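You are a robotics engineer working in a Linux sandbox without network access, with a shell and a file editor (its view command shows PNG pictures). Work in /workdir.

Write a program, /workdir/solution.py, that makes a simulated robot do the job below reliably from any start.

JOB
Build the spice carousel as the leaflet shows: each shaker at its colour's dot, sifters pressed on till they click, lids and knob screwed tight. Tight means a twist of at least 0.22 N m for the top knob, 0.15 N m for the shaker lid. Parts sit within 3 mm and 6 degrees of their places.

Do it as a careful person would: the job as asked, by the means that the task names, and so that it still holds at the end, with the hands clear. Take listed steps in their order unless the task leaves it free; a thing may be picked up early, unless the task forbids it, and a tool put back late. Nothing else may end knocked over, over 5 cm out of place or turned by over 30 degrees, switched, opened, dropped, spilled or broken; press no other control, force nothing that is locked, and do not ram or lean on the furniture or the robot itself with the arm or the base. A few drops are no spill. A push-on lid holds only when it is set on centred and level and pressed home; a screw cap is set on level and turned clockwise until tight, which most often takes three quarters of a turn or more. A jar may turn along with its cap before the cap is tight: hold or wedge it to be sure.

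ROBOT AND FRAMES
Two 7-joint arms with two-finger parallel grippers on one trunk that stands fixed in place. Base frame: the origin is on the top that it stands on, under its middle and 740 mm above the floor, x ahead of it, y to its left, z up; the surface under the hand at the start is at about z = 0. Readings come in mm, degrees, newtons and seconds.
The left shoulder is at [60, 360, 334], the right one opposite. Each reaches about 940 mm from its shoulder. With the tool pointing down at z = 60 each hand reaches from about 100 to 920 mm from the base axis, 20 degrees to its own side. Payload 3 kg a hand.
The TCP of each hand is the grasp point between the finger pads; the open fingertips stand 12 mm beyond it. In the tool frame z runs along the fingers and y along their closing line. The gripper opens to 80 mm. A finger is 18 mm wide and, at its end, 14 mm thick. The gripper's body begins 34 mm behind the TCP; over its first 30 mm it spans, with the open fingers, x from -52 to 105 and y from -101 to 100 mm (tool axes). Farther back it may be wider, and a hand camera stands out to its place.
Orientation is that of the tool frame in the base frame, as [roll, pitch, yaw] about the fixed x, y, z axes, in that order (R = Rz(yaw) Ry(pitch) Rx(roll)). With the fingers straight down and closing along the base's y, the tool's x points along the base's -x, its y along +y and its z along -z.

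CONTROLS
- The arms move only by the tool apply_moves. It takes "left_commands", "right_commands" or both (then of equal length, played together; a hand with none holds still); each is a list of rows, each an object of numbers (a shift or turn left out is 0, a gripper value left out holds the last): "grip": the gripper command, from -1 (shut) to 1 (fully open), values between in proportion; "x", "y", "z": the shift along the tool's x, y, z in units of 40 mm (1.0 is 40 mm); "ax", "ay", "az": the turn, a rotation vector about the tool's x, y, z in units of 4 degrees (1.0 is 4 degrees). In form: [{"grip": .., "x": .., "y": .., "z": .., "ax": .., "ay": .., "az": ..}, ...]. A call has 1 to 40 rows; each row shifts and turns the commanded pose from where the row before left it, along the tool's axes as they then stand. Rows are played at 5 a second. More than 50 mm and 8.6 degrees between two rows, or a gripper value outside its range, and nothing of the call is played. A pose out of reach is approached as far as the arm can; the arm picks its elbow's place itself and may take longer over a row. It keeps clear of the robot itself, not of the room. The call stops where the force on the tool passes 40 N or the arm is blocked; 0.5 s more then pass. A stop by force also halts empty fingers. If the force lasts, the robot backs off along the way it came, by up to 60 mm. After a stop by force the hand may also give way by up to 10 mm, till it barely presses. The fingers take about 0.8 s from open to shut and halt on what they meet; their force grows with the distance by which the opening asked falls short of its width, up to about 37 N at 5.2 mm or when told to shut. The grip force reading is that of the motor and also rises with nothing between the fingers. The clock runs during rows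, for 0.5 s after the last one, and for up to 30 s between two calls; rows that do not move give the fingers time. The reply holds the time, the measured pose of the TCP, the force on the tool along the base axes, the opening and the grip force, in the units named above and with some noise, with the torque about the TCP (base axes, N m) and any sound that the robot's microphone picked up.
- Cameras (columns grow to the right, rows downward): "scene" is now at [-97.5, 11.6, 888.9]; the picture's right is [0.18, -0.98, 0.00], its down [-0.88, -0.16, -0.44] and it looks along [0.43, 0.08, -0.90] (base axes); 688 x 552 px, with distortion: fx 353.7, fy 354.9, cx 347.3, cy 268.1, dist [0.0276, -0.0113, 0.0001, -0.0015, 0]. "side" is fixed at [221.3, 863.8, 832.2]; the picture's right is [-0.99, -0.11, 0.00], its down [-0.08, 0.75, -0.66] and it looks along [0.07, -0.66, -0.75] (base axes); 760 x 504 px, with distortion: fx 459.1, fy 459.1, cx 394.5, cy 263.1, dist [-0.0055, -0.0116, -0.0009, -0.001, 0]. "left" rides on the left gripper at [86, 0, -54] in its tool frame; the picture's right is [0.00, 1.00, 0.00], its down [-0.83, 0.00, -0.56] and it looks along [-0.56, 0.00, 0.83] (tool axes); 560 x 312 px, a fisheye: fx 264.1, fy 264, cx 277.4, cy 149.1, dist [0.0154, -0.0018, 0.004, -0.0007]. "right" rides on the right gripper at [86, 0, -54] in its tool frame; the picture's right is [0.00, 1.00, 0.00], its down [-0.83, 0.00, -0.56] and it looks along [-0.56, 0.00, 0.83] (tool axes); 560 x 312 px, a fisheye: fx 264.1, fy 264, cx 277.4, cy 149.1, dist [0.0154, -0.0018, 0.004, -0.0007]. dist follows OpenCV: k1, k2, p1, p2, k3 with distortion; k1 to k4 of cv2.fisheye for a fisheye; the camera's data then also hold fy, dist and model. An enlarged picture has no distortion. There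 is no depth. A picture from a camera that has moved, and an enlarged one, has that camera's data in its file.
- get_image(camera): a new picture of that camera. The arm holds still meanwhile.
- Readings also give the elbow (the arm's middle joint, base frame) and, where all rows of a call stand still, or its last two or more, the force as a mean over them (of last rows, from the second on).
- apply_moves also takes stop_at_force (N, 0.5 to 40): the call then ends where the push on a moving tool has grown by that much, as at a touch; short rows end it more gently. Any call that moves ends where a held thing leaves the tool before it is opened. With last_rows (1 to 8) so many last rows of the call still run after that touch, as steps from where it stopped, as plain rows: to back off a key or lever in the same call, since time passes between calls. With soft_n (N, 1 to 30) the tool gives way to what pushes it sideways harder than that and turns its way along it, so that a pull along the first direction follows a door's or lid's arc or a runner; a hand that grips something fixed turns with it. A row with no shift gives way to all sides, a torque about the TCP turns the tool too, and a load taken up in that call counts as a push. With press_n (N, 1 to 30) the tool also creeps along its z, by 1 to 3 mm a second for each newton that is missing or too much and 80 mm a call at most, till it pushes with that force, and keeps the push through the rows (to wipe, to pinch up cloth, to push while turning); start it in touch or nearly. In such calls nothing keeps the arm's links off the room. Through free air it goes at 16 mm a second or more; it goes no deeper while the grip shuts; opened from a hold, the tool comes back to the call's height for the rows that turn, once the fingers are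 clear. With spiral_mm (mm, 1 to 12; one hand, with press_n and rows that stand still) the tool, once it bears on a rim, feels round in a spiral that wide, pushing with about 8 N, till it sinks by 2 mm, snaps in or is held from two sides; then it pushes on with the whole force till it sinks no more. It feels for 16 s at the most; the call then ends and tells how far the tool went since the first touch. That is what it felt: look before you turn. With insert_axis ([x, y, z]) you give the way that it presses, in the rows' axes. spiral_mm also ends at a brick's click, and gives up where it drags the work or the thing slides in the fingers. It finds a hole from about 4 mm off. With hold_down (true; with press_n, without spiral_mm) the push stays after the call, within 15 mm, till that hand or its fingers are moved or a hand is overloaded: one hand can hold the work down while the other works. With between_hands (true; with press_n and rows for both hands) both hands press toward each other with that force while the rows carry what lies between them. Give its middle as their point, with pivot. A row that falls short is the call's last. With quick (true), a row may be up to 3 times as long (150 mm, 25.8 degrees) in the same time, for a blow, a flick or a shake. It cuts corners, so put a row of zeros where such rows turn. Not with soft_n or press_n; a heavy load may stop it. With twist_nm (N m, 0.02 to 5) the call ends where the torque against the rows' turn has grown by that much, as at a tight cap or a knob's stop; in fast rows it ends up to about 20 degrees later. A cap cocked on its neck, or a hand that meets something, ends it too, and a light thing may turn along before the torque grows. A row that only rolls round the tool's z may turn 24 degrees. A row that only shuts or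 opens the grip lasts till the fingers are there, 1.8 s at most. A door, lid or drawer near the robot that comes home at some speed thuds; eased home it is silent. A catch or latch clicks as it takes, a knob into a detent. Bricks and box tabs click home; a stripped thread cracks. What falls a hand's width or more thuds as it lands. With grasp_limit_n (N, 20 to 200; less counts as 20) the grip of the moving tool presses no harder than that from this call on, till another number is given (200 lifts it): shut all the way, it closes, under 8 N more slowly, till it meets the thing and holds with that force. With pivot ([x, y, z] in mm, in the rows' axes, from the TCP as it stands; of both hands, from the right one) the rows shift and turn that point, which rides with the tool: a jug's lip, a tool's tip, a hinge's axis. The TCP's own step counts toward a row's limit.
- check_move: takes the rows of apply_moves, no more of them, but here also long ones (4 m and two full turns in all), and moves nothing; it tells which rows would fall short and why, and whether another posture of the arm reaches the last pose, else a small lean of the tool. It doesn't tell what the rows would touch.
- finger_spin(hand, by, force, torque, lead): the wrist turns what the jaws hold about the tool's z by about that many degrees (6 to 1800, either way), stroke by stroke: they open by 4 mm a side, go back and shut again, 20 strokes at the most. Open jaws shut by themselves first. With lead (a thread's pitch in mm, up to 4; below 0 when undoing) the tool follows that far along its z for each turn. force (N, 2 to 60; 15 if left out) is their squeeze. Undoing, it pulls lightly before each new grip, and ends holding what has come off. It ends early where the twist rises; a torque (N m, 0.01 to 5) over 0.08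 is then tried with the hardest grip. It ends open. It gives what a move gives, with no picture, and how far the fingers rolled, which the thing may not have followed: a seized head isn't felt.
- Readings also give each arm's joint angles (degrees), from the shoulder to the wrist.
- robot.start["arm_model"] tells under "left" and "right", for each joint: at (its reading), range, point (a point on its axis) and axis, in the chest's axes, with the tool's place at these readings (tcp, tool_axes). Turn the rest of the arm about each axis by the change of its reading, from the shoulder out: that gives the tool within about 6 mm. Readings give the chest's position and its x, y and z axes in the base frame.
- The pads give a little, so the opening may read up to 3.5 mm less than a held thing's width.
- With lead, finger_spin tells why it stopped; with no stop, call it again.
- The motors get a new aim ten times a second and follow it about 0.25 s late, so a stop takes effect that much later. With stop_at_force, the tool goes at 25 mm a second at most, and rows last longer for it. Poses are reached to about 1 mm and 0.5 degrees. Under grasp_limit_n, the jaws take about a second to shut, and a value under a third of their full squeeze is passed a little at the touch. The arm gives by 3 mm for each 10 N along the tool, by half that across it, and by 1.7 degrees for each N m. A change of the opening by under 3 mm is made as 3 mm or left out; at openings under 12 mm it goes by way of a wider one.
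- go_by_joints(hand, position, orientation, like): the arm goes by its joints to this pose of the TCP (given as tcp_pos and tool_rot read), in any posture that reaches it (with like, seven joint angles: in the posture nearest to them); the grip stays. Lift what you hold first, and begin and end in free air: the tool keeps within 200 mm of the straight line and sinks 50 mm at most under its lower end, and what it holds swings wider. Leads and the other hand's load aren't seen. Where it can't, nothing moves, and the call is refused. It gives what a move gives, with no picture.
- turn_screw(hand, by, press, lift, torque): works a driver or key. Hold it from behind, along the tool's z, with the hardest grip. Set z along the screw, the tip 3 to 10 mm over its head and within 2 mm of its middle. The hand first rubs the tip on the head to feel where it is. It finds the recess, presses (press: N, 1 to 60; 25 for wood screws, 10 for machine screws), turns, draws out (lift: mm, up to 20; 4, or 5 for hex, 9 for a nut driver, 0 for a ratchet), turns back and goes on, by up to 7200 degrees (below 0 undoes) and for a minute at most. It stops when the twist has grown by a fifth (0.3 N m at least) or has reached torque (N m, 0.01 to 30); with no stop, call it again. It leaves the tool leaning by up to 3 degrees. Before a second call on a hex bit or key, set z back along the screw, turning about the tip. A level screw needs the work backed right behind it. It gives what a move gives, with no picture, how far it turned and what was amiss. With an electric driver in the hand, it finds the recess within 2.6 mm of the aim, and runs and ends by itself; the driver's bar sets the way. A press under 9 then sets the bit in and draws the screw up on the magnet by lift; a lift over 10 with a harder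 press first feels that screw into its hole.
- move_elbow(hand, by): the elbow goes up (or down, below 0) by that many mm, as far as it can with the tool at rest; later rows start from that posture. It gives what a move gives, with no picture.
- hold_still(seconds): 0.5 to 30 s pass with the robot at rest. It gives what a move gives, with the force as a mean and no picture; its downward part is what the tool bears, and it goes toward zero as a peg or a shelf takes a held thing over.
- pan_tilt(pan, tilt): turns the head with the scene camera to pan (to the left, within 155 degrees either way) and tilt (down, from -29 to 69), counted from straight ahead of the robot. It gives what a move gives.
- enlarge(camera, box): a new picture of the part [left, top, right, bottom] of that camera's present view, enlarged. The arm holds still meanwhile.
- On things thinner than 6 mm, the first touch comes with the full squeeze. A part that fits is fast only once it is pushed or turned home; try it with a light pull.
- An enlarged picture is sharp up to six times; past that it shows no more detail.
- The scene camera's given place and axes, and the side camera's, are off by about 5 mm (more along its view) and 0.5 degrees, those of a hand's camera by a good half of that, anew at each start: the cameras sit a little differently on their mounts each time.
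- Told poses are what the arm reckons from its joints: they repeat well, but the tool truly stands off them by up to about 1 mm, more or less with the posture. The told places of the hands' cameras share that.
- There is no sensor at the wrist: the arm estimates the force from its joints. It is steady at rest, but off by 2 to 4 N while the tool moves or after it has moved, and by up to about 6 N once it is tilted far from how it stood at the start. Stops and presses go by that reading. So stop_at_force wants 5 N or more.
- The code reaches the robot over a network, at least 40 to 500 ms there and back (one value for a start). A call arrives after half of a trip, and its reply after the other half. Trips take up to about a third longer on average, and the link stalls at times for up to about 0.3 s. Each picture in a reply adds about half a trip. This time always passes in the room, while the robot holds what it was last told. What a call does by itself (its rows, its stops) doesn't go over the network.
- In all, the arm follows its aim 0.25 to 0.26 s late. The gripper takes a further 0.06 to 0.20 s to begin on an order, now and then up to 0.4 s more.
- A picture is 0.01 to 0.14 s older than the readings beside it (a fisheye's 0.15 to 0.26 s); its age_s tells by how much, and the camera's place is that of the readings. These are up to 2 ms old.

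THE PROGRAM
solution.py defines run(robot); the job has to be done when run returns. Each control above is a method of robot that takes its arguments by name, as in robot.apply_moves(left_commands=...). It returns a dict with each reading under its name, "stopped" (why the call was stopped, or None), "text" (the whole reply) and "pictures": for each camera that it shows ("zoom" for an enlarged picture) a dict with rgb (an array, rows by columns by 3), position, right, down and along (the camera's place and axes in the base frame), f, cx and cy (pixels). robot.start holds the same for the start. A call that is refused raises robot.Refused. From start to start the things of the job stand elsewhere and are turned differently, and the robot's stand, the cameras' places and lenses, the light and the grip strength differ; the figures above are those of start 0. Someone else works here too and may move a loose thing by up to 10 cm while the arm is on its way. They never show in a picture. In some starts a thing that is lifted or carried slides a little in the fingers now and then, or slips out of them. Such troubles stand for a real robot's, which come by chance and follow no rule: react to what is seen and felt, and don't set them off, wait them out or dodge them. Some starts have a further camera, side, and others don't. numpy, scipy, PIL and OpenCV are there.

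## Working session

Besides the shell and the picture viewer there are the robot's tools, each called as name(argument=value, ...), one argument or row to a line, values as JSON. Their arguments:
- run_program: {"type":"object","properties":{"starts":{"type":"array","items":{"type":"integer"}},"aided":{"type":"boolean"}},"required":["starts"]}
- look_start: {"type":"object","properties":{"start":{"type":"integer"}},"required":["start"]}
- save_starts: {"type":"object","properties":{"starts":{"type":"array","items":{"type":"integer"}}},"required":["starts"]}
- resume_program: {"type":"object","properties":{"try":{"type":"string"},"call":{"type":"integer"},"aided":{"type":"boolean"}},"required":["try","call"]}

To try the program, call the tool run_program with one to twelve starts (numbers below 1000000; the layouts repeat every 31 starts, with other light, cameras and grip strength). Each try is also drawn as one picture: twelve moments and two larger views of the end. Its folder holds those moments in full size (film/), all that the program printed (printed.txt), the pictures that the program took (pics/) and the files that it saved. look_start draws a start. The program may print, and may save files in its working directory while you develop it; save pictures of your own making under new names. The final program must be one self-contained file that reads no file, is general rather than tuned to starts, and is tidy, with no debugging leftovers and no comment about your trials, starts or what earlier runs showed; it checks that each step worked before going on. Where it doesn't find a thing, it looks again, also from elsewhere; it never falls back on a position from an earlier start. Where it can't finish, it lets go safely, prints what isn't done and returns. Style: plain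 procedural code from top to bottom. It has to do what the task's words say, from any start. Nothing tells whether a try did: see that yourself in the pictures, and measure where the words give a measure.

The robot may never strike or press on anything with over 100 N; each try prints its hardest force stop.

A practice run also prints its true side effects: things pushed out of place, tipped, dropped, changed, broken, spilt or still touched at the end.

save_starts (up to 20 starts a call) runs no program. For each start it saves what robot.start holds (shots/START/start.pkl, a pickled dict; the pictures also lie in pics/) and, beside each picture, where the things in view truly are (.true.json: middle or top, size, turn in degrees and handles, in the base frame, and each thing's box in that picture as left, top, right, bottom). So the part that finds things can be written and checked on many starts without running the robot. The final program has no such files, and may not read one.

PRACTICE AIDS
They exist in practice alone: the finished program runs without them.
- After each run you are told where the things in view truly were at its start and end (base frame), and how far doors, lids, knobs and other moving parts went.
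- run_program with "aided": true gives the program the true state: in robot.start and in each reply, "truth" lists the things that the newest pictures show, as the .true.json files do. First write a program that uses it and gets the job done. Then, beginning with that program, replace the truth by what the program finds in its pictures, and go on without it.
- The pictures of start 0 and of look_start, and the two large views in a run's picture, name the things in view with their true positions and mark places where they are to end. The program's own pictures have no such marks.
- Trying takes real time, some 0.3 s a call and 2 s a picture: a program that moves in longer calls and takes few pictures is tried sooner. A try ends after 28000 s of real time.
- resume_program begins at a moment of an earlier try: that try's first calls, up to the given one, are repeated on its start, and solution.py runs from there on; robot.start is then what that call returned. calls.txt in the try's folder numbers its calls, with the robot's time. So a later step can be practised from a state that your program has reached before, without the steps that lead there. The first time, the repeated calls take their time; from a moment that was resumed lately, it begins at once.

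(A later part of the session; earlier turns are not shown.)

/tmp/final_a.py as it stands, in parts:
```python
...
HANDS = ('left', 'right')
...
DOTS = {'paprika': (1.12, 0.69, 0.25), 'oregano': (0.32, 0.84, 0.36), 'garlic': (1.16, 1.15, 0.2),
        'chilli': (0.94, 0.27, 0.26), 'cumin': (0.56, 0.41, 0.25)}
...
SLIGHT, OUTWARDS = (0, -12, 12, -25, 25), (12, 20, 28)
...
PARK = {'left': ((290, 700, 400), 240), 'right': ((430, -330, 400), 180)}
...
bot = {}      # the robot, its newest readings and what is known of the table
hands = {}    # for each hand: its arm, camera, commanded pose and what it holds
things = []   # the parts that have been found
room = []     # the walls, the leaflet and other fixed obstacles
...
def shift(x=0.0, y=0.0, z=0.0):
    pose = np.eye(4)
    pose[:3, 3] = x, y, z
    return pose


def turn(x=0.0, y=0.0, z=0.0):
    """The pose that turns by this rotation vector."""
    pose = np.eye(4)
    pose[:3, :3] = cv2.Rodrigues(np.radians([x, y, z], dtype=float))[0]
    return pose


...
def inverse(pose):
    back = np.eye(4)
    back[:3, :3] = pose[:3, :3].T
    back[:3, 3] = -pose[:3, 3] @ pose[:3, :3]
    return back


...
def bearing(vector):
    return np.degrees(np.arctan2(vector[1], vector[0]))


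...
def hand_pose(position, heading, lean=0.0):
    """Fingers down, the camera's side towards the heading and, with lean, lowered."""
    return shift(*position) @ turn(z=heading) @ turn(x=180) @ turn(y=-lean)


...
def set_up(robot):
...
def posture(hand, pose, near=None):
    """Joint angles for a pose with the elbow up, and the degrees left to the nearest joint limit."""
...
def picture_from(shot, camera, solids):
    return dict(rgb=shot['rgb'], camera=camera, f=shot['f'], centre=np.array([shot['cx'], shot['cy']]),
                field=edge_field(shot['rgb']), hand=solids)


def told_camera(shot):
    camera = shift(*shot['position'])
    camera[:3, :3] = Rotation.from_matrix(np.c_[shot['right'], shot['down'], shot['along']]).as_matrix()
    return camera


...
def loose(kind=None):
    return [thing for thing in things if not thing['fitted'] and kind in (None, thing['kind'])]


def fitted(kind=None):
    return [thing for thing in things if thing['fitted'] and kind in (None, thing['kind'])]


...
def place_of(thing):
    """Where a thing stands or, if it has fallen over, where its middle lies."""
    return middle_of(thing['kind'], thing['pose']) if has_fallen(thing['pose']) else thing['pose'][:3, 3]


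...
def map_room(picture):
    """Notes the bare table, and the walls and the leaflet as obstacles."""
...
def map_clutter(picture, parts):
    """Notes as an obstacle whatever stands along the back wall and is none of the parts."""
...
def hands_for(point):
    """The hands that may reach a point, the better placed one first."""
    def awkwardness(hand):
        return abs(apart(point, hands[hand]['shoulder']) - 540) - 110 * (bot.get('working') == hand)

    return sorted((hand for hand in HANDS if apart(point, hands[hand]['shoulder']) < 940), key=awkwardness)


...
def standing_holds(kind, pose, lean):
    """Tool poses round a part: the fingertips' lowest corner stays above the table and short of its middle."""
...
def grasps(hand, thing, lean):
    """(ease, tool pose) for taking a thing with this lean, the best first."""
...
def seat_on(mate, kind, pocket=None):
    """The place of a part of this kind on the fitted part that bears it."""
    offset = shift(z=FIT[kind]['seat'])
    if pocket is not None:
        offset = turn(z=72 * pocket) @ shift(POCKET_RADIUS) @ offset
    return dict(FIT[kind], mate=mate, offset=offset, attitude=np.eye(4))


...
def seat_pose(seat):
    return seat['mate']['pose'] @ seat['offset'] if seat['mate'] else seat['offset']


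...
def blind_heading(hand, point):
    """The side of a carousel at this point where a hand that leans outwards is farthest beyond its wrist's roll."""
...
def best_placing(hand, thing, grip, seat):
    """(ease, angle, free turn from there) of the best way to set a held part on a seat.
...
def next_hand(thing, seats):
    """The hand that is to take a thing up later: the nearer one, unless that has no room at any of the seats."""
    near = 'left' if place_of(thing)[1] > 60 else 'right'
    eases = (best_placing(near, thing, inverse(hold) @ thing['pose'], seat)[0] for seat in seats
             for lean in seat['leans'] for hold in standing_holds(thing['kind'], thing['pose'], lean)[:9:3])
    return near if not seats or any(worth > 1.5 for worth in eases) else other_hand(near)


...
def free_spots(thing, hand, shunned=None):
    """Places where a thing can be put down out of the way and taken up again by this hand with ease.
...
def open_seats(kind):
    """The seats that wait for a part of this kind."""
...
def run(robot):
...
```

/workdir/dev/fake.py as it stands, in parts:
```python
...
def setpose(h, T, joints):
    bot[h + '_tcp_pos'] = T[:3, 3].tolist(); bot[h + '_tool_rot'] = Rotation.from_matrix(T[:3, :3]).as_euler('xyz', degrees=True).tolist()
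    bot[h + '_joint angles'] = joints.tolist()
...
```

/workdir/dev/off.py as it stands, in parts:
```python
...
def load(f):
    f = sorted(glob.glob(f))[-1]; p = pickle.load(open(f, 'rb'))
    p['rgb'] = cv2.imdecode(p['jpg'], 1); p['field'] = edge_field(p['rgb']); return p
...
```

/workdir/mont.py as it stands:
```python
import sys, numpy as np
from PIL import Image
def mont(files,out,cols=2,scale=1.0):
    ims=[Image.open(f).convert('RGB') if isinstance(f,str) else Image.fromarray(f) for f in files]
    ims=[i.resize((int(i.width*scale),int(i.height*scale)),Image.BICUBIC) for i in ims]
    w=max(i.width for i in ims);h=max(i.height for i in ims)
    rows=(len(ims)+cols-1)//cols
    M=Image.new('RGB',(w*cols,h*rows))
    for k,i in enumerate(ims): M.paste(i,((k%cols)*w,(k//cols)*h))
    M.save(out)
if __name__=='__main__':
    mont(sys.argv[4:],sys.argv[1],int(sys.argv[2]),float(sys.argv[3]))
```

View /workdir/runs/043_start18/film.png

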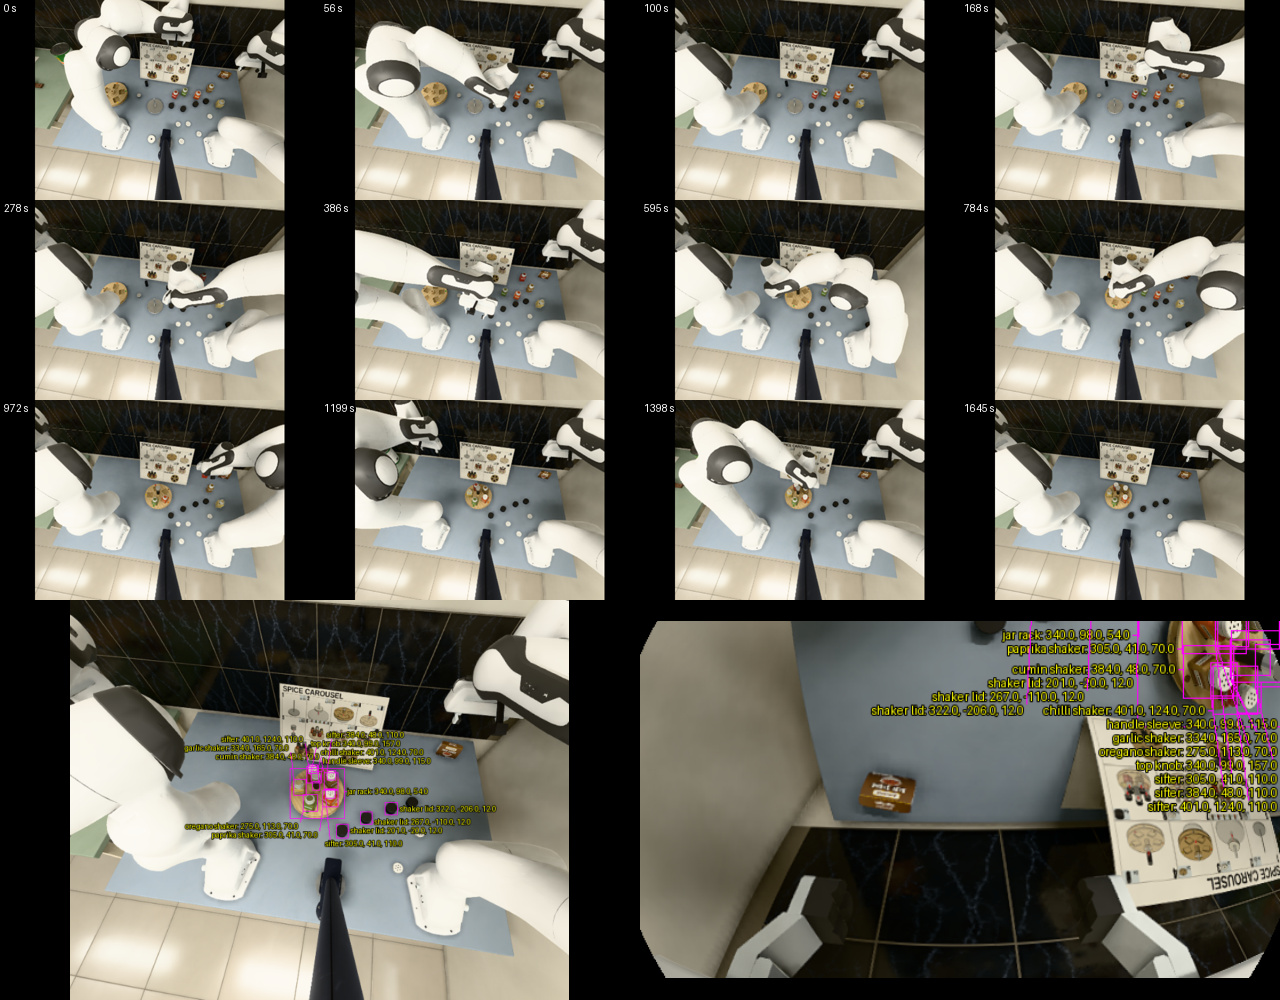

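```bash
cd /workdir && ls runs/043_start18 runs/043_start18/film && ls runs/043_start18/pics | tail -5 && cat dev/mk && cat dev/debug.py && cat dev/fake.py
```

```text
runs/043_start18:
calls.txt
film
film.png
pics
printed.txt
solution.py

runs/043_start18/film:
00_0s.png
01_56s.png
02_100s.png
03_168s.png
04_278s.png
05_386s.png
06_595s.png
07_784s.png
08_972s.png
09_1199s.png
10_1398s.png
11_1645s.png
824_zoom.png
827_zoom.json
827_zoom.png
830_zoom.json
830_zoom.png
#!/bin/bash
# mk [run call]: builds the logging version, optionally resuming from a checkpoint
cd /workdir; python3 dev/build.py dev/debug.py
if [ -n "$1" ]; then f=$(ls /workdir/runs/$1*/state_c$(printf %04d $2).pkl); sed -i "s#^RESUME = None#RESUME = '$f'#" solution.py; echo $f; fi
if [ -n "$3" ]; then sed -i "s#^STEPS = 999#STEPS = $3#" solution.py; fi


# ================================================================ development logging
import pickle, os, time, traceback
np.set_printoptions(precision=1, suppress=True, linewidth=200)
DBG = dict(n=0, depth=0)
def log(*a):
    with open('log.txt', 'a') as f: print('%6.1f c%d' % (bot.get('time_s', 0), DBG.get('calls', 0)), ' ' * DBG['depth'], *a, file=f)
def ps(pose): return '(%.1f %.1f %.1f y%.1f t%.1f)' % (*pose[:3, 3], bearing(pose[:3, 0]), tilt_of(pose))
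def hs(pose): return '(%.1f %.1f %.1f h%.1f l%.1f)' % (*pose[:3, 3], heading_of(pose), lean_of(pose))
def keep(pic, name, items=(), **extra):
    DBG['n'] += 1
    d = {k: v for k, v in pic.items() if k not in ('field', 'rgb')}
    d.update(jpg=cv2.imencode('.jpg', pic['rgb'], [1, 93])[1], items=[(k, p.copy()) for k, p in items], **extra)
    pickle.dump(d, open('e%03d_%s.pkl' % (DBG['n'], name), 'wb'))
    return 'e%03d' % DBG['n']
def traced(name, before=None, after=None):
    inner = globals()[name]
    def outer(*a, **k):
        if before: log(name, before(*a, **k)); DBG['depth'] += 1
        try: r = inner(*a, **k)
        except Exception as e:
            if not getattr(e, 'logged', 0): log('!!', name, repr(e)[:300]); e.logged = 1
            raise
        finally:
            if before: DBG['depth'] -= 1
        if after: log(name, '->', after(r, *a, **k))
        return r
    globals()[name] = outer
_call = call
def call(control, **k):
    r = _call(control, **k); DBG['calls'] = DBG.get('calls', 0) + 1
    std = ('time_s', 'left_', 'right_', 'chest', 'head', 'left joints', 'right joints', 'stopped in', 'stops so far')
    rest = [l[:200] for l in r['text'].splitlines() if not l.startswith(std)] if control != 'enlarge' else []
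    if r['stopped'] or rest:
        h = k.get('hand') or ('left' if 'left_commands' in k else 'right')
        log('  .', (r['stopped'] or '').split(';')[0].replace('the force on the tool changed by as much as was asked', 'touch')[11:170], rest or '', hs(tool(h)), 'F', r[h + '_wrist_force'], 'M', r[h + '_moment'], 'gap', gap_of(h))
    return r
def st(h): return '%s F%s M%s gap %s' % (hs(tool(h)), bot[h + '_wrist_force'], bot[h + '_moment'], gap_of(h))
traced('take_in', None, lambda r, p: keep(p, 'wide', [(t['kind'], t['pose']) for t in things], room=room + trunk, fitted=[(t['kind'], t['pose']) for t in fitted()]) + ' ' + ' '.join('%s(%.0f,%.0f)' % (t['kind'], *place_of(t)[:2]) for t in loose() if t['seen'] == bot['time_s'] and 'tool' in p) + ' | %d loose' % len(loose()))
traced('locate', None, lambda r, h, t, *a: '%s %s %s was %s w %.2f' % (keep(bot['picture'], t['kind'], [(t['kind'], r[0])], guess=t['pose'], others=[(o['kind'], o['pose']) for o in things if o is not t]), t['kind'], ps(r[0]), ps(t['pose']), r[1]))
traced('fit_in_hand', None, lambda r, p, kind, pose, reach: '%s %s reach %s shift %s turn %s w %.2f' % (keep(p, 'held' + kind, [(kind, r[0])], guess=pose), kind, reach, (r[0][:3, 3] - pose[:3, 3]) @ p['tool'][:3, :3], rotation_vector(r[0] @ inverse(pose)) @ p['tool'][:3, :3], r[1]))
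traced('calibrate', lambda h: h, lambda r, h: np.array2string(hands[h]['mount'], precision=2))
traced('correct_head', None, lambda r, o, f: '%s %s leaflet %s table %s' % (keep(o, 'overview', room=list(room)), ps(bot['head_error']), ps(inverse(room[2][0])), [float(bot['table'][k]) for k in ('back', 'right', 'left')]))
traced('choose_site', None, lambda r, f: '%s foot %s' % (r, place_of(f)))
traced('plan_carry', None, lambda r, t, s: '%s %s %s' % (t['kind'], place_of(t), r and (r[0], hs(r[1]), ps(seat_pose(r[2])))))
traced('next_part', lambda k: '=========== ' + k); traced('fit_screwed'); traced('fit_sifter'); traced('fit_stacked'); traced('grip_anew', None, lambda r, h, *a: st(h))
traced('take', lambda h, t, g: h + ' ' + t['kind'], lambda r, h, *a: st(h))
traced('bring', lambda h, s: h, lambda r, h, s: 'stroke %s over %.1f off %s %s J %s' % (r, height_over(h, s), ((tool(h) @ hands[h]['load']['grip'])[:2, 3] - seat_pose(s)[:2, 3]), st(h), joints_of(h).round()))
traced('tighten', None, lambda r, h, c, asked, angle, torque: '%s angle %s limit %.2f %s' % (r, angle, torque, st(h)))
traced('screw_down', None, lambda r, h, *a: '%s %s' % (r, st(h)))
traced('twist', None, lambda r, h, asked: '%.2f lag %.1f Fz %.1f %s' % (r, wrap(heading_of(tool(h)) - asked), push_of(h), hs(tool(h))))
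traced('press_sifter', None, lambda r, h, l: '%s' % clicked())
traced('read_dots', None, lambda r, *a: r)
traced('read_label', None, lambda r, *a: r)
traced('put_down', lambda h, s: '%s %s' % (h, seat_pose(s)[:2, 3]))
traced('lower_onto', None, lambda r, h, s, *a: '%s over %.1f %s' % (r, height_over(h, s), st(h)))
traced('recover', lambda: '')
traced('scan_fallen', None, None); traced('set_aside', lambda t, *a: '%s %s' % (t['kind'], ps(t['pose'])))
_sf = scan_fallen
def scan_fallen(p, kinds, s):
    r = _sf(p, kinds, s)
    if kinds: log('scan_fallen', kinds, [(t['kind'], place_of(t).round(), round(bearing(t['pose'][:3, 2])), round(t['blur'])) for t in r])
    return r
_lose = lose_sight_of
def lose_sight_of(t): log('lose_sight_of', t['kind'], place_of(t)); _lose(t)
traced('find_carousel', lambda: ''); traced('search', None, None); traced('travel', None, None); traced('check_seated', None, None)
_persist = persist
def persist(step, *a):
    pickle.dump((things, hands, room, {k: v for k, v in bot.items() if k not in ('robot', 'pictures', 'picture')}, DBG, bot['robot'].start, trunk), open('state_c%04d.pkl' % DBG.get('calls', 0), 'wb'))
    return _persist(step, *a)
RESUME = None
def restore(robot):
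    t, h, r, b, d, start, *rest = pickle.load(open(RESUME, 'rb'))
    trunk[:] = rest[0] if rest else r[3:11]
    r = r if rest else r[:3] + r[11:]
    now = {k: v for k, v in robot.start.items() if k != 'pictures'}
    robot.start.update(start)
    things[:] = t; hands.update(h); room[:] = r; bot.update(b, robot=robot); bot.setdefault('last_seen', bot.get('last seen', np.zeros(3))); bot.update(now); DBG.update(d)
    for k in HANDS: hands[k]['aim'] = tool(k)
_set_up, _survey = set_up, survey
def set_up(robot): restore(robot) if RESUME else _set_up(robot)
def survey(): return RESUME or _survey()
_run = run
def run(robot):
    t0 = time.process_time()
    try: _run(robot)
    except Exception: log(traceback.format_exc()); raise
    log('END cpu %.0f' % (time.process_time() - t0), [(t['kind'], t.get('spice'), ps(t['pose'])) for t in fitted()])
_swing = swing_to
def swing_to(h, p, halvings=2):
    n = DBG.get('calls', 0); _swing(h, p, halvings)
    if halvings == 2 and (DBG.get('calls', 0) > n + 1 or abs(joints_of(h)[2]) > 15): log('swing_to odd', h, DBG.get('calls', 0) - n, hs(p), joints_of(h).round())
STEPS = 999
_persist2 = persist
def persist(step, *a):
    global STEPS
    if step is advance:
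        STEPS -= 1
        if STEPS < 0: return False
    return _persist2(step, *a)
#!/usr/bin/env python3
"""fake.py STATE_START SEED...: runs the planner on a kinematic stand-in for the robot"""
import sys, copy, os, io, contextlib
exec(open('/workdir/dev/off.py').read())
class Refused(Exception): pass
W = dict(truth=[], log=[], calls=0)
def setpose(h, T, joints):
    bot[h + '_tcp_pos'] = T[:3, 3].tolist(); bot[h + '_tool_rot'] = Rotation.from_matrix(T[:3, :3]).as_euler('xyz', degrees=True).tolist()
    bot[h + '_joint angles'] = joints.tolist()
def call(control, **k):
    W['calls'] += 1; bot['time_s'] += 1; bot['stopped'] = None
    if control == 'go_by_joints':
        setpose(k['hand'], pose_of(k['position'], k['orientation']), np.array(k['like']))
    if control == 'apply_moves':
        h = 'left' if 'left_commands' in k else 'right'; T = tool(h); j = joints_of(h)
        for r in k[h + '_commands']:
            T = T @ shift(*[40 * r.get(a, 0) for a in 'xyz']) @ turn(*[4 * r.get(a, 0) for a in ('ax', 'ay', 'az')])
            if 'grip' in r: bot[h + '_finger_gap'] = (r['grip'] + 1) * 40 or W.get('width', 0)
        j, spare = posture(h, T, j)
        if spare < -1: W['log'].append('LIMIT %s %s %.0f' % (h, T[:3, 3].round(), spare))
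        setpose(h, T, j)
    return bot
def snap(hand, point, radius): return dict(point=np.array(point), radius=radius)
def scene_snap(point, radius): return dict(point=np.array(point), radius=radius)
def take_in(p):
    for t in W['truth']:
        if not t['fitted'] and apart(place_of(t), p['point']) < 200:
            t['seen'] = bot['time_s']
            if not any(t is o for o in things): things.append(t)
    bot['time_s'] += 0.1
def locate(hand, thing, reach, swing=0):
    bot['picture'] = None; W['last'] = thing
    return thing['pose'].copy(), 0.8
def fit_in_hand(picture, kind, pose, reach): return pose, 0.8
def snap_load(*a): return None
def read_label(*a): return W['last']['name']
def read_dots(*a): return dict(zip(DOTS, range(5)))
def clicked(): return True
def look_at_seats(*a): pass
def screw_down(hand, seat, stroke, free): W["strokes"].append(int(stroke)); return 9999
_put = put_down
def put_down(hand, spot):
    t = hands[hand]['load']['thing']; W['moves'].append('%s%s>%s' % (t['kind'], place_of(t)[:2].astype(int), seat_pose(spot)[:2, 3].astype(int))); _put(hand, spot)
_take = take
def take(hand, thing, grasp):
    W['width'] = width_in(thing['kind'], inverse(grasp) @ thing['pose'])
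    if has_fallen(thing['pose']): W['moves'].append('LYING %s %s lean %.0f roll %.0f w %.0f' % (thing['kind'], hand, lean_of(grasp), np.degrees(np.arcsin(grasp[2, 1])), W['width']))
    _take(hand, thing, grasp)
_let = let_go
def let_go(hand, *a):
    if abs(lean_of(tool(hand))) > 35: W['moves'].append('DOWN lean %.0f J %s' % (lean_of(tool(hand)), joints_of(hand).round()))
    _let(hand, *a)
def topple(rng, kind):
    x = [t for t in loose(kind)][0]
    others = solids_of(t for t in things if t is not x) + room + trunk
    for k in range(500):
        pose = lying_pose(kind, place_of(x) + rng.normal(0, 45, 3), rng.uniform(0, 360))
        if distance(carry(pose, part_points(kind)), others).min() > 2: x['pose'] = pose; return
def state(s):
    d = sorted(glob.glob('/workdir/runs/01[78]_start%d' % s))[-1]
    for f in sorted(glob.glob(d + '/state_c*.pkl')):
        st = pickle.load(open(f, 'rb'))
        if len(st[0]) >= 20 and st[3].get('site') is None and st[1]['right']['mount'].any(): best = st
    return best, d
def trial(s, seed):
    (t, h, r, b, _, start), d = state(s)
    class R: pass
    robot = R(); robot.start = start; robot.Refused = Refused
    set_up(robot); ov = load(d + '/e*_overview.pkl'); ov['camera'] = b['head_error'] @ ov['camera']; map_room(ov); map_clutter(ov, t); bot['stopped'] = None
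    for hand in HANDS:
        T = hand_pose(*PARK[hand]); setpose(hand, T, posture(hand, T)[0]); hands[hand]['aim'] = T
    rng = np.random.default_rng(seed); names = iter(DOTS); placed = []; left = dict(COUNT)
    for x in sorted(t, key=lambda x: (-RADIUS[x['kind']], x['blur'])):
        if not left[x['kind']]: continue
        left[x['kind']] -= 1
        for k in range(300 if seed else 0):
            p = place_of(x) * [1, 1, 0] + np.r_[rng.normal(0, 50 + k / 5, 2), 0]
            tb = bot['table']; R_ = RADIUS[x['kind']]
            if (distance(p + [0, 0, 20], room + trunk) > R_ + 12 and 80 < p[0] < tb['back'] - R_ - 30 and tb['right'] + R_ + 30 < p[1] < tb['left'] - R_ - 30
                    and distance(p + [0, 0, 120], room[2:3]) > R_ and all(apart(p, place_of(o)) > R_ + RADIUS[o['kind']] + 25 for o in placed)):
                x['pose'] = shift(*p) @ turn(z=rng.uniform(0, 360)); break
        x['pose'][2, 3] = 0; x['seen'] = 0
        if x['kind'] == 'shaker': x['name'] = next(names)
        placed.append(x)
    W.update(truth=placed, log=[], moves=[], strokes=[], calls=0); things[:] = placed
    t0 = time.time(); out = io.StringIO()
    with contextlib.redirect_stdout(out):
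        F = os.environ.get('F')
        while due() and persist(advance):
            if F and due() and due()[0] == {'sleeve': 'sleeve', 'knob': 'knob'}.get(F, 'shaker') and len(fitted('shaker')) in ((0,) if F in ('sleeve', 'knob') else (3,)):
                W['moves'] = []; topple(rng, F)
                ok = persist(gather); print('x: fallen %s %s' % (ok, [place_of(t).round() for t in fallen()])); break
        persist(withdraw)
    msgs = [l.split(': ', 1)[1] for l in out.getvalue().splitlines()]
    print(s, seed, '' if os.environ.get('F') else 'DUE %s %s' % (due()[0], [place_of(x)[:2].round() for x in loose(due()[0])]) if due() else 'ok', '%.0fs' % (time.time() - t0), 'site', bot['site'] is not None and bot['site'][:2].round(), 'moves', len(W['moves']), 'strokes', W['strokes'], {m: msgs.count(m) for m in msgs}, W['log'][:3], flush=True)
    if os.environ.get('V'): print(W['moves'])
if __name__ == '__main__':
    for a in sys.argv[1:]:
        s, seed = map(int, a.split(':')); trial(s, seed)
```

```bash
cd /workdir && cat dev/off.py; ls shots | tr '\n' ' '; for s in 18 19 20; do echo; ls runs/043_start$s/pics | wc -l; tail -8 runs/043_start$s/calls.txt | cut -c1-200; done; diff <(cat /tmp/src_c11/p*.py) solution.py | grep -c '^[<>]'; diff runs/042_start17/solution.py solution.py | grep '^[<>]' | head -30 | cut -c1-160
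```

```text
# offline helpers: loads the src parts as one namespace
import glob, pickle, sys, time, json
import numpy as np
np.set_printoptions(precision=2, suppress=True, linewidth=170)
for _f in sorted(glob.glob('/workdir/src/p*.py')):
    exec(compile(open(_f).read(), _f, 'exec'))
sys.path.insert(0, '/workdir')
from mont import mont
def oldpic(f, d=np.zeros(6), gap=80):
    p = pickle.load(open(f, 'rb')) if isinstance(f, str) else f
    R = np.c_[p['right'], p['down'], p['along']]; u, _, vt = np.linalg.svd(R)
    C = np.eye(4); C[:3, :3] = u @ vt; C[:3, 3] = p['position']
    C = C @ shift(*d[:3]) @ turn(*d[3:])
    hand = []
    if 'tcp' in p:
        T = np.eye(4); T[:3, 3], T[:3, :3] = p['tcp']; hand = hand_solids(T, gap)
    return dict(rgb=p['rgb'], camera=C, f=p['f'], centre=np.array([p['cx'], p['cy']]), field=edge_field(p['rgb']), hand=hand)
def overlay(pic, items, scale=1.0):
    im = cv2.resize(pic['rgb'], None, fx=scale, fy=scale, interpolation=cv2.INTER_CUBIC)
    for kind, pose in items:
        pts = edges_in_view(pic, kind, pose)[0]
        for u in (project(pic, carry(pose, pts)) + 0.5) * scale - 0.5:
            cv2.circle(im, (int(u[0] * 16), int(u[1] * 16)), 14, (0, 255, 0), -1, cv2.LINE_AA, 4)
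    return im
def startpic(s, cam='scene'):
    p = pickle.load(open('/workdir/shots/%d/start.pkl' % s, 'rb'))['pictures'].get(cam)
    if p is None: return None
    K = np.array([[p['f'], 0, p['cx']], [0, p['fy'], p['cy']], [0, 0, 1]]); K2 = K.copy(); K2[1, 1] = p['f']
    rgb = cv2.undistort(p['rgb'], K, np.array(p['dist']), None, K2)
    return picture_from(dict(p, rgb=rgb), told_camera(p), [])
def topview(pic, z=0, x=(-50, 900), y=(-750, 900), res=2.5):
    X, Y = np.meshgrid(np.arange(x[1], x[0], -res), np.arange(y[1], y[0], -res), indexing='ij')
    return sample(pic['rgb'], project(pic, np.dstack([X, Y, 0 * X + z])))
def truth_of(s):
    seen = {}
    for f in glob.glob(f'/workdir/shots/{s}/pics/*.true.json'):
        for t in json.load(open(f))['things']: seen[(t['name'], tuple(t['centre']))] = t
    short = {'carousel foot': 'foot', 'glide ring': 'ring', 'jar rack': 'rack', 'handle sleeve': 'sleeve', 'top knob': 'knob', 'shaker lid': 'lid', 'sifter': 'sifter'}
    return [(short.get(n, 'shaker'), n.split()[0], np.array(c[:2]), t['yaw']) for (n, c), t in seen.items()]
def survey_of(s):
    d = pickle.load(open(sorted(glob.glob('/workdir/runs/*_start%d/survey.pkl' % s))[-1], 'rb'))
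    for p in d['pics']: p['field'] = edge_field(p['rgb'])
    return d
def load(f):
    f = sorted(glob.glob(f))[-1]; p = pickle.load(open(f, 'rb'))
    p['rgb'] = cv2.imdecode(p['jpg'], 1); p['field'] = edge_field(p['rgb']); return p
def show(run, numbers, cols=3, scale=0.75, plain=False):
    ims = []
    for n in numbers:
        p = load('/workdir/runs/%s/e%03d_*.pkl' % (run, n)); im = p['rgb'].copy()
        for kind, pose in ([] if plain else p['items']):
            pts = edges_in_view(p, kind, pose)[0][::2]
            for u in project(p, carry(pose, pts)): cv2.circle(im, (int(u[0] * 16), int(u[1] * 16)), 16, (0, 255, 0), -1, cv2.LINE_AA, 4)
        cv2.putText(im, str(n), (5, 25), 0, 0.9, (255, 255, 0), 2); ims.append(im)
    mont(ims, '/workdir/v/a.png', cols, scale)
0 1 10 11 12 13 14 15 2 3 4 5 6 7 8 9 
378
763 1623.7 s go_by_joints
764 1625.1 s apply_moves
765 1625.3 s enlarge
766 1628.2 s go_by_joints
767 1629.6 s apply_moves
768 1629.9 s enlarge
769 1643.8 s go_by_joints
770 1645.2 s apply_moves

342
690 1338.7 s apply_moves
691 1338.7 s enlarge
692 1340.9 s go_by_joints
693 1343.0 s go_by_joints
694 1344.2 s apply_moves
695 1344.2 s enlarge
696 1356.9 s go_by_joints
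697 1358.2 s apply_moves

388
788 1858.2 s apply_moves
789 1858.7 s enlarge
790 1862.0 s go_by_joints
791 1863.7 s apply_moves
792 1864.3 s enlarge
793 1870.8 s go_by_joints
794 1873.5 s go_by_joints
795 1875.2 s apply_moves
86
<     move(hand, [over_seat(load['grip'], spot, angle, -2 if sure else -20)], stride=2, stop_at_force=7)
>     move(hand, [over_seat(load['grip'], spot, angle, -2 if sure else -20)], stride=1, stop_at_force=7)
<         plan = plan_carry(thing, [seat for seat in seats if apart(seat_pose(seat)[:3, 3], place_of(thing)) < 10] or seats)
>         beneath = [seat for seat in seats if apart(seat_pose(seat)[:3, 3], place_of(thing)) < 10]
>         plan = plan_carry(thing, beneath or seats)
< 
< 
< # ================================================================ development logging
< import pickle, os, time, traceback
< np.set_printoptions(precision=1, suppress=True, linewidth=200)
< DBG = dict(n=0, depth=0)
< def log(*a):
<     with open('log.txt', 'a') as f: print('%6.1f c%d' % (bot.get('time_s', 0), DBG.get('calls', 0)), ' ' * DBG['depth'], *a, file=f)
< def ps(pose): return '(%.1f %.1f %.1f y%.1f t%.1f)' % (*pose[:3, 3], bearing(pose[:3, 0]), tilt_of(pose))
< def hs(pose): return '(%.1f %.1f %.1f h%.1f l%.1f)' % (*pose[:3, 3], heading_of(pose), lean_of(pose))
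< def keep(pic, name, items=(), **extra):
<     DBG['n'] += 1
<     d = {k: v for k, v in pic.items() if k not in ('field', 'rgb')}
<     d.update(jpg=cv2.imencode('.jpg', pic['rgb'], [1, 93])[1], items=[(k, p.copy()) for k, p in items], **extra)
<     pickle.dump(d, open('e%03d_%s.pkl' % (DBG['n'], name), 'wb'))
<     return 'e%03d' % DBG['n']
< def traced(name, before=None, after=None):
<     inner = globals()[name]
<     def outer(*a, **k):
<         if before: log(name, before(*a, **k)); DBG['depth'] += 1
<         try: r = inner(*a, **k)
<         except Exception as e:
<             if not getattr(e, 'logged', 0): log('!!', name, repr(e)[:300]); e.logged = 1
<             raise
<         finally:
```

save_starts(
  starts=[18,19,20,21],
)

```text
shots/18: start.pkl, pics/000_scene.true.json, pics/000_right.true.json, pics/000_left.true.json, pics/000_side.true.json
shots/19: start.pkl, pics/000_scene.true.json, pics/000_right.true.json, pics/000_left.true.json, pics/000_side.true.json
shots/20: start.pkl, pics/000_scene.true.json, pics/000_right.true.json, pics/000_left.true.json, pics/000_side.true.json
shots/21: start.pkl, pics/000_scene.true.json, pics/000_right.true.json, pics/000_left.true.json, pics/000_side.true.json
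```

```bash
cd /workdir && ls runs/043_start18/pics | head -24 | tr '\n' ' '; cat runs/043_start18/pics/$(ls runs/043_start18/pics | grep json | head -1); echo; head -20 runs/043_start18/calls.txt | tr '\n' ';'
cat > dev/rebuild.py <<'E'
import sys, os
sys.argv = sys.argv[:1] + sys.argv[1:]
_src = open('/workdir/dev/fake.py').read().split("if __name__ == '__main__':")[0]
real_take_in = None
exec(open('/workdir/dev/off.py').read()); real_take_in = take_in; real_scan = scan
exec(_src.replace("exec(open('/workdir/dev/off.py').read())", ''))
def zoom(f):
    j = json.load(open(f)); j['rgb'] = cv2.imread(f.replace('.json', '.png'))[..., ::-1].copy()
    return picture_from(j, told_camera(j), [])
def rebuild(run):
    s = int(run.split('start')[1])
    class R: pass
    robot = R(); robot.start = pickle.load(open('/workdir/shots/%d/start.pkl' % s, 'rb')); robot.Refused = Refused
    set_up(robot); bot['stopped'] = None; bot['attempt'] = 0
    fs = sorted(glob.glob('/workdir/runs/%s/pics/*_zoom.json' % run))
    ov = zoom(fs[0]); map_room(ov)
    for f in fs[1:9]: real_take_in(zoom(f))
    map_clutter(ov, things)
    for hand in HANDS:
        T = hand_pose(*PARK[hand]); setpose(hand, T, posture(hand, T)[0]); hands[hand]['aim'] = T
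    return ov
E
cat > /tmp/r1.py <<'E'
exec(open('/workdir/dev/rebuild.py').read())
for s in (18,19,20):
    ov = rebuild('043_start%d' % s)
    print(s, {k: bot['table'][k] for k in ('back','right','left')}, 'leaflet', inverse(room[2][0])[:3,3], 'clutter', [(inverse(r[0])[:3,3].round(), r[1].round()) for r in room[3:]], 'shoulders', hands['left']['shoulder'], hands['right']['shoulder'])
    print([(t['kind'], place_of(t)[:2].round().tolist()) for t in things])
E
python3 /tmp/r1.py
```

```text
000_left.json 000_left.png 000_right.json 000_right.png 000_scene.json 000_scene.png 000_side.json 000_side.png 010_zoom.json 010_zoom.png 011_zoom.json 011_zoom.png 012_zoom.json 012_zoom.png 013_zoom.json 013_zoom.png 015_zoom.json 015_zoom.png 016_zoom.json 016_zoom.png 017_zoom.json 017_zoom.png 019_zoom.json 019_zoom.png {"position": [546.1, 13.7, 364.3], "right": [0.0013, 1.0, -0.0008], "down": [0.8278, -0.0007, 0.5611], "along": [0.5611, -0.0014, -0.8278], "f": 264.1, "cx": 277.4, "cy": 149.1, "fy": 264.0, "dist": [0.0154, -0.0018, 0.004, -0.0007], "model": "fisheye", "age_s": 0.195}
1 1.1 s apply_moves;2 3.9 s go_by_joints;3 6.9 s go_by_joints;4 9.0 s apply_moves;5 10.0 s apply_moves;6 11.3 s go_by_joints;7 12.7 s apply_moves;8 13.0 s enlarge;9 14.3 s enlarge;10 16.1 s enlarge;11 18.3 s enlarge;12 20.1 s enlarge;13 21.6 s enlarge;14 23.7 s enlarge;15 25.6 s enlarge;16 27.2 s enlarge;17 32.1 s go_by_joints;18 34.8 s go_by_joints;19 36.2 s apply_moves;20 36.5 s enlarge;18 {'back': np.float64(725.0), 'right': np.float64(-590.0), 'left': np.float64(765.0)} leaflet [629.21  79.56 108.66] clutter [(array([ 665., -480.,   50.]), array([45., 60., 50.]))] shoulders [ 60.  360.  333.7] [  60.  -360.   333.7]
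[('sifter', [236.0, -324.0]), ('ring', [5.0, 93.0]), ('sifter', [138.0, -86.0]), ('sifter', [153.0, -160.0]), ('sifter', [91.0, -241.0]), ('sifter', [21.0, -119.0]), ('lid', [265.0, -115.0]), ('lid', [278.0, -19.0]), ('foot', [256.0, 110.0]), ('shaker', [342.0, -395.0]), ('shaker', [475.0, -323.0]), ('lid', [358.0, -295.0]), ('shaker', [393.0, -219.0]), ('shaker', [372.0, -40.0]), ('shaker', [406.0, -113.0]), ('lid', [320.0, -211.0]), ('knob', [327.0, 259.0]), ('sleeve', [444.0, 217.0])]
19 {'back': np.float64(785.0), 'right': np.float64(-585.0), 'left': np.float64(765.0)} leaflet [676.59  70.69 108.66] clutter [(array([ 718., -480.,   53.]), array([52., 60., 53.]))] shoulders [ 60.  359.9 333.9] [  60.  -360.1  333.9]
[('sifter', [215.0, -37.0]), ('sifter', [163.0, -238.0]), ('sifter', [62.0, -135.0]), ('ring', [201.0, 116.0]), ('shaker', [473.0, -322.0]), ('lid', [259.0, -208.0]), ('lid', [384.0, -325.0]), ('foot', [322.0, 88.0]), ('shaker', [453.0, -220.0]), ('shaker', [416.0, -53.0]), ('shaker', [461.0, -125.0]), ('shaker', [542.0, -215.0]), ('lid', [316.0, -50.0]), ('lid', [332.0, -124.0]), ('lid', [374.0, -245.0]), ('knob', [482.0, 150.0]), ('sleeve', [498.0, 58.0]), ('rack', [357.0, 439.0])]
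20 {'back': np.float64(775.0), 'right': np.float64(-425.0), 'left': np.float64(815.0)} leaflet [671.21 232.44 108.66] clutter [(array([ 712., -305.,   50.]), array([48., 55., 50.]))] shoulders [ 60.  359.8 334. ] [  60.  -360.2  334. ]
[('sifter', [170.0, -76.0]), ('sifter', [252.0, -120.0]), ('lid', [256.0, -30.0]), ('sifter', [70.0, 139.0]), ('sifter', [157.0, 297.0]), ('lid', [279.0, 170.0]), ('lid', [309.0, -243.0]), ('shaker', [449.0, -208.0]), ('shaker', [479.0, -128.0]), ('lid', [296.0, 45.0]), ('foot', [296.0, 289.0]), ('shaker', [467.0, 45.0]), ('shaker', [379.0, 120.0]), ('shaker', [448.0, 244.0]), ('lid', [474.0, 122.0]), ('rack', [450.0, 627.0]), ('knob', [468.0, 417.0]), ('sleeve', [399.0, 350.0])]
```

```bash
cd /workdir && cat > /tmp/r2.py <<'E'
exec(open('/workdir/dev/rebuild.py').read())
def end_state(s, site, yaw, shakers, capped, sifters, lids):
    rebuild('043_start%d' % s); things.clear(); bot['site'] = np.r_[site, 0.]
    def add(kind, pose, fitted=True, **k):
        things.append(dict(kind=kind, pose=pose, fitted=fitted, blur=300, seen=0, **k)); return things[-1]
    c = shift(*site); foot = add('foot', c, mate=None); add('ring', c @ shift(z=14.3), mate=foot); rack = add('rack', c @ shift(z=23.3) @ turn(z=yaw), mate=foot)
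    sl = add('sleeve', c @ shift(z=85.3), mate=rack); add('knob', c @ shift(z=145.3), mate=sl)
    for i, p in enumerate(shakers):
        sh = add('shaker', shift(*p, 29.3) @ turn(z=bearing(np.array(p) - site)), mate=rack, spice=list(DOTS)[i])
        if i in capped: add('sifter', sh['pose'] @ shift(z=75.5), mate=sh)
    for p in sifters: add('sifter', shift(*p), False)
    for p in lids: add('lid', shift(*p), False)
    W.update(truth=list(things), log=[], moves=[], strokes=[], calls=0)
CASES = {18: ((340, 99), 41, [(305, 41), (384, 48), (401, 124), (334, 165), (275, 113)], (0, 1, 2), [(238, -318), (95, -235)], [(201, -20), (267, -110), (322, -206), (360, -290), (400, -380)]),
 19: ((320, 90), 114, [(380, 118), (313, 156), (255, 104), (287, 32), (365, 41)], (1, 2, 3), [(460, -440), (163, -238)], [(261, -105), (331, -123), (258, -208), (384, -325), (374, -245)]),
 20: ((421, -79), -40, [(378, -131), (456, -136), (486, -65), (426, -14), (359, -54)], (0, 1, 3, 4), [(159, 286)], [(280, 160), (475, 112), (297, 35), (256, -40), (309, -253)])}
if __name__ == '__main__':
  for s, c in CASES.items():
    end_state(s, *c); print('==', s, 'blind', blind_heading('right', bot['site']), blind_heading('left', bot['site']))
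    seats = open_seats('sifter')
    for t in loose('sifter'):
        print(' sifter', place_of(t)[:2], 'hands', hands_for(place_of(t)), {h: [round(max([w for w, _ in grasps(h, t, l)] or [0])) for l in OUTWARDS + (0, -12, -25)] for h in hands_for(place_of(t))}, 'next', next_hand(t, seats))
        for h in HANDS: print('   spots', h, [seat_pose(x)[:2, 3].round().tolist() for x in free_spots(t, h, t)[0]])
    t = loose('sifter')[0]
    for seat in [seat_on(m, 'sifter') for m in fitted('shaker')]:
        print(' seat', seat_pose(seat)[:2, 3], round(bearing(seat_pose(seat)[:3, 3] - bot['site'])), any(x['mate'] is seat['mate'] for x in seats), {h: [round(best_placing(h, t, inverse(standing_holds('sifter', t['pose'], l)[0]) @ t['pose'], seat)[0], 1) for l in OUTWARDS + (0, -12, -20)] for h in HANDS})
E
python3 /tmp/r2.py
```

```text
== 18 blind 132 216
 sifter [ 238. -318.] hands ['left', 'right'] {'left': [3, 3, 0, 3, 0, 3], 'right': [0, 0, 0, 0, 0, 0]} next right
   spots left [[220.0, -240.0], [360.0, -120.0], [180.0, -140.0], [440.0, -180.0], [300.0, -320.0], [460.0, -280.0], [460.0, 420.0], [80.0, -140.0], [560.0, 440.0], [420.0, 280.0], [460.0, 520.0], [240.0, -400.0]]
   spots right [[480.0, -280.0], [460.0, -480.0], [360.0, -80.0], [420.0, -180.0], [580.0, -280.0], [520.0, -400.0], [380.0, -540.0], [540.0, -540.0], [520.0, -180.0], [640.0, -200.0], [660.0, -340.0], [320.0, -460.0]]
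 sifter [  95. -235.] hands ['left', 'right'] {'left': [0, 0, 0, 0, 0, 0], 'right': [0, 0, 0, 0, 0, 0]} next right
   spots left [[200.0, -200.0], [200.0, -100.0], [360.0, -120.0], [280.0, -260.0], [100.0, -140.0], [440.0, -180.0], [460.0, 420.0], [560.0, 440.0], [460.0, 520.0], [420.0, 280.0], [400.0, 600.0], [560.0, 540.0]]
   spots right [[360.0, -80.0], [480.0, -280.0], [460.0, -480.0], [420.0, -180.0], [580.0, -280.0], [520.0, -400.0], [380.0, -540.0], [540.0, -540.0], [520.0, -180.0], [280.0, 280.0], [200.0, -100.0], [640.0, -200.0]]
 seat [305.  41.] -121 False {'left': [np.float64(12.7), 14, 14, np.float64(5.6), np.float64(11.4), 14], 'right': [np.float64(12.7), 14, 14, np.float64(5.6), np.float64(11.4), 14]}
 seat [384.  48.] -49 False {'left': [np.float64(12.4), 14, 14, np.float64(5.3), np.float64(11.4), 14], 'right': [np.float64(12.4), 14, 14, np.float64(5.3), np.float64(11.4), 14]}
 seat [401. 124.] 22 False {'left': [np.float64(11.3), 14, 14, np.float64(4.0), np.float64(10.7), 14], 'right': [np.float64(11.3), 14, 14, np.float64(3.9), np.float64(10.8), 14]}
 seat [334. 165.] 95 True {'left': [np.float64(6.9), np.float64(14.0), 14, np.float64(4.3), np.float64(6.1), np.float64(6.8)], 'right': [np.float64(11.4), 14, 14, np.float64(4.1), np.float64(11.1), 14]}
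 seat [275. 113.] 168 True {'left': [np.float64(-0.4), np.float64(-0.5), np.float64(5.9), np.float64(4.6), np.float64(5.2), np.float64(5.5)], 'right': [np.float64(11.4), np.float64(4.3), np.float64(1.4), np.float64(4.5), np.float64(11.1), np.float64(13.5)]}
== 19 blind 138 210
 sifter [ 460. -440.] hands ['right', 'left'] {'right': [14, 14, 13, 14, 14, 14], 'left': [0, 0, 0, 0, 0, 0]} next right
   spots left [[420.0, -160.0], [200.0, -160.0], [300.0, -260.0], [480.0, -20.0], [460.0, 220.0], [460.0, -280.0], [280.0, -360.0], [460.0, 320.0], [520.0, 420.0], [520.0, -180.0], [620.0, 440.0], [100.0, -140.0]]
   spots right [[500.0, -400.0], [460.0, -500.0], [540.0, -300.0], [560.0, -480.0], [640.0, -280.0], [440.0, -160.0], [600.0, -380.0], [400.0, -420.0], [440.0, -280.0], [360.0, -520.0], [380.0, -80.0], [620.0, -560.0]]
 sifter [ 163. -238.] hands ['left', 'right'] {'left': [2, 4, 5, 0, 0, 0], 'right': [0, 0, 0, 0, 0, 0]} next right
   spots left [[180.0, -140.0], [420.0, -160.0], [300.0, -260.0], [200.0, -280.0], [460.0, 220.0], [460.0, 320.0], [280.0, -360.0], [520.0, 420.0], [100.0, -200.0], [80.0, -100.0], [620.0, 440.0], [500.0, 520.0]]
   spots right [[500.0, -280.0], [420.0, -160.0], [600.0, -280.0], [560.0, -380.0], [540.0, -500.0], [440.0, -540.0], [440.0, -360.0], [360.0, -480.0], [520.0, -180.0], [680.0, -340.0], [680.0, -220.0], [280.0, 280.0]]
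 seat [380. 118.] 25 True {'left': [np.float64(11.5), 14, 14, np.float64(4.2), np.float64(10.9), 14], 'right': [np.float64(11.5), 14, 14, np.float64(4.1), np.float64(11.0), 14]}
 seat [313. 156.] 96 False {'left': [np.float64(6.1), np.float64(8.4), 14, np.float64(4.4), np.float64(5.1), np.float64(5.7)], 'right': [np.float64(11.5), 14, 14, np.float64(4.2), np.float64(11.1), 14]}
 seat [255. 104.] 168 False {'left': [np.float64(-0.0), np.float64(-1.4), np.float64(-1.8), np.float64(4.3), np.float64(4.3), np.float64(5.2)], 'right': [np.float64(11.7), np.float64(-1.2), np.float64(1.5), np.float64(4.5), np.float64(11.1), np.float64(13.5)]}
 seat [287.  32.] -120 False {'left': [np.float64(11.9), 14, 14, np.float64(4.7), np.float64(11.3), 14], 'right': [np.float64(11.9), 14, 14, np.float64(4.7), np.float64(11.3), 14]}
 seat [365.  41.] -47 True {'left': [np.float64(11.7), 14, 14, np.float64(4.5), np.float64(11.0), 14], 'right': [np.float64(11.7), 14, 14, np.float64(4.5), np.float64(11.2), 14]}
== 20 blind 126 240
 sifter [159. 286.] hands ['right', 'left'] {'right': [0, 0, 0, 0, 0, 0], 'left': [0, 0, 0, 0, 0, 0]} next left
   spots left [[420.0, 200.0], [440.0, 500.0], [440.0, 300.0], [320.0, 680.0], [200.0, -140.0], [440.0, 400.0], [340.0, 100.0], [600.0, 600.0], [220.0, 20.0], [540.0, 520.0], [600.0, 700.0], [140.0, -60.0]]
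   spots right [[180.0, 120.0], [220.0, 240.0], [380.0, 180.0], [320.0, 100.0], [220.0, 20.0], [400.0, 280.0], [620.0, -120.0], [460.0, -280.0], [120.0, 200.0], [540.0, -220.0], [220.0, 340.0], [540.0, -340.0]]
 seat [ 378. -131.] -130 False {'left': [np.float64(3.8), np.float64(6.7), np.float64(-2.2), np.float64(4.3), np.float64(6.3), np.float64(12.3)], 'right': [np.float64(12.6), 14, 14, np.float64(5.5), np.float64(10.1), np.float64(13.9)]}
 seat [ 456. -136.] -58 False {'left': [np.float64(5.6), np.float64(6.7), 14, np.float64(4.8), np.float64(3.7), np.float64(3.6)], 'right': [np.float64(12.0), 14, 14, np.float64(4.8), np.float64(11.4), 14]}
 seat [486. -65.] 12 True {'left': [np.float64(11.8), 14, 14, np.float64(4.5), np.float64(11.4), 14], 'right': [np.float64(11.7), 14, 14, np.float64(4.5), np.float64(11.1), 14]}
 seat [426. -14.] 86 False {'left': [np.float64(10.7), 14, 14, np.float64(3.3), np.float64(10.2), 14], 'right': [np.float64(10.5), 14, 14, np.float64(3.3), np.float64(10.2), 14]}
 seat [359. -54.] 158 False {'left': [np.float64(12.1), 14, 14, np.float64(4.8), np.float64(11.5), 14], 'right': [np.float64(12.0), np.float64(0.6), np.float64(1.5), np.float64(4.8), np.float64(11.4), 14]}
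```

```bash
cd /workdir && python3 - <<'E'
import cv2,glob,sys
sys.path.insert(0,'/workdir')
from mont import mont
ims=[]
for s in (18,19,20):
    im=cv2.imread(sorted(glob.glob('runs/043_start%d/film/11_*.png'%s))[0])[...,::-1]
    h,w=im.shape[:2]; ims.append(cv2.resize(im[int(h*.2):int(h*.9),int(w*.2):int(w*.95)],None,fx=1.25,fy=1.25))
mont(ims,'v/a.png',3,1.0)
E
```

```text
(no output)
```

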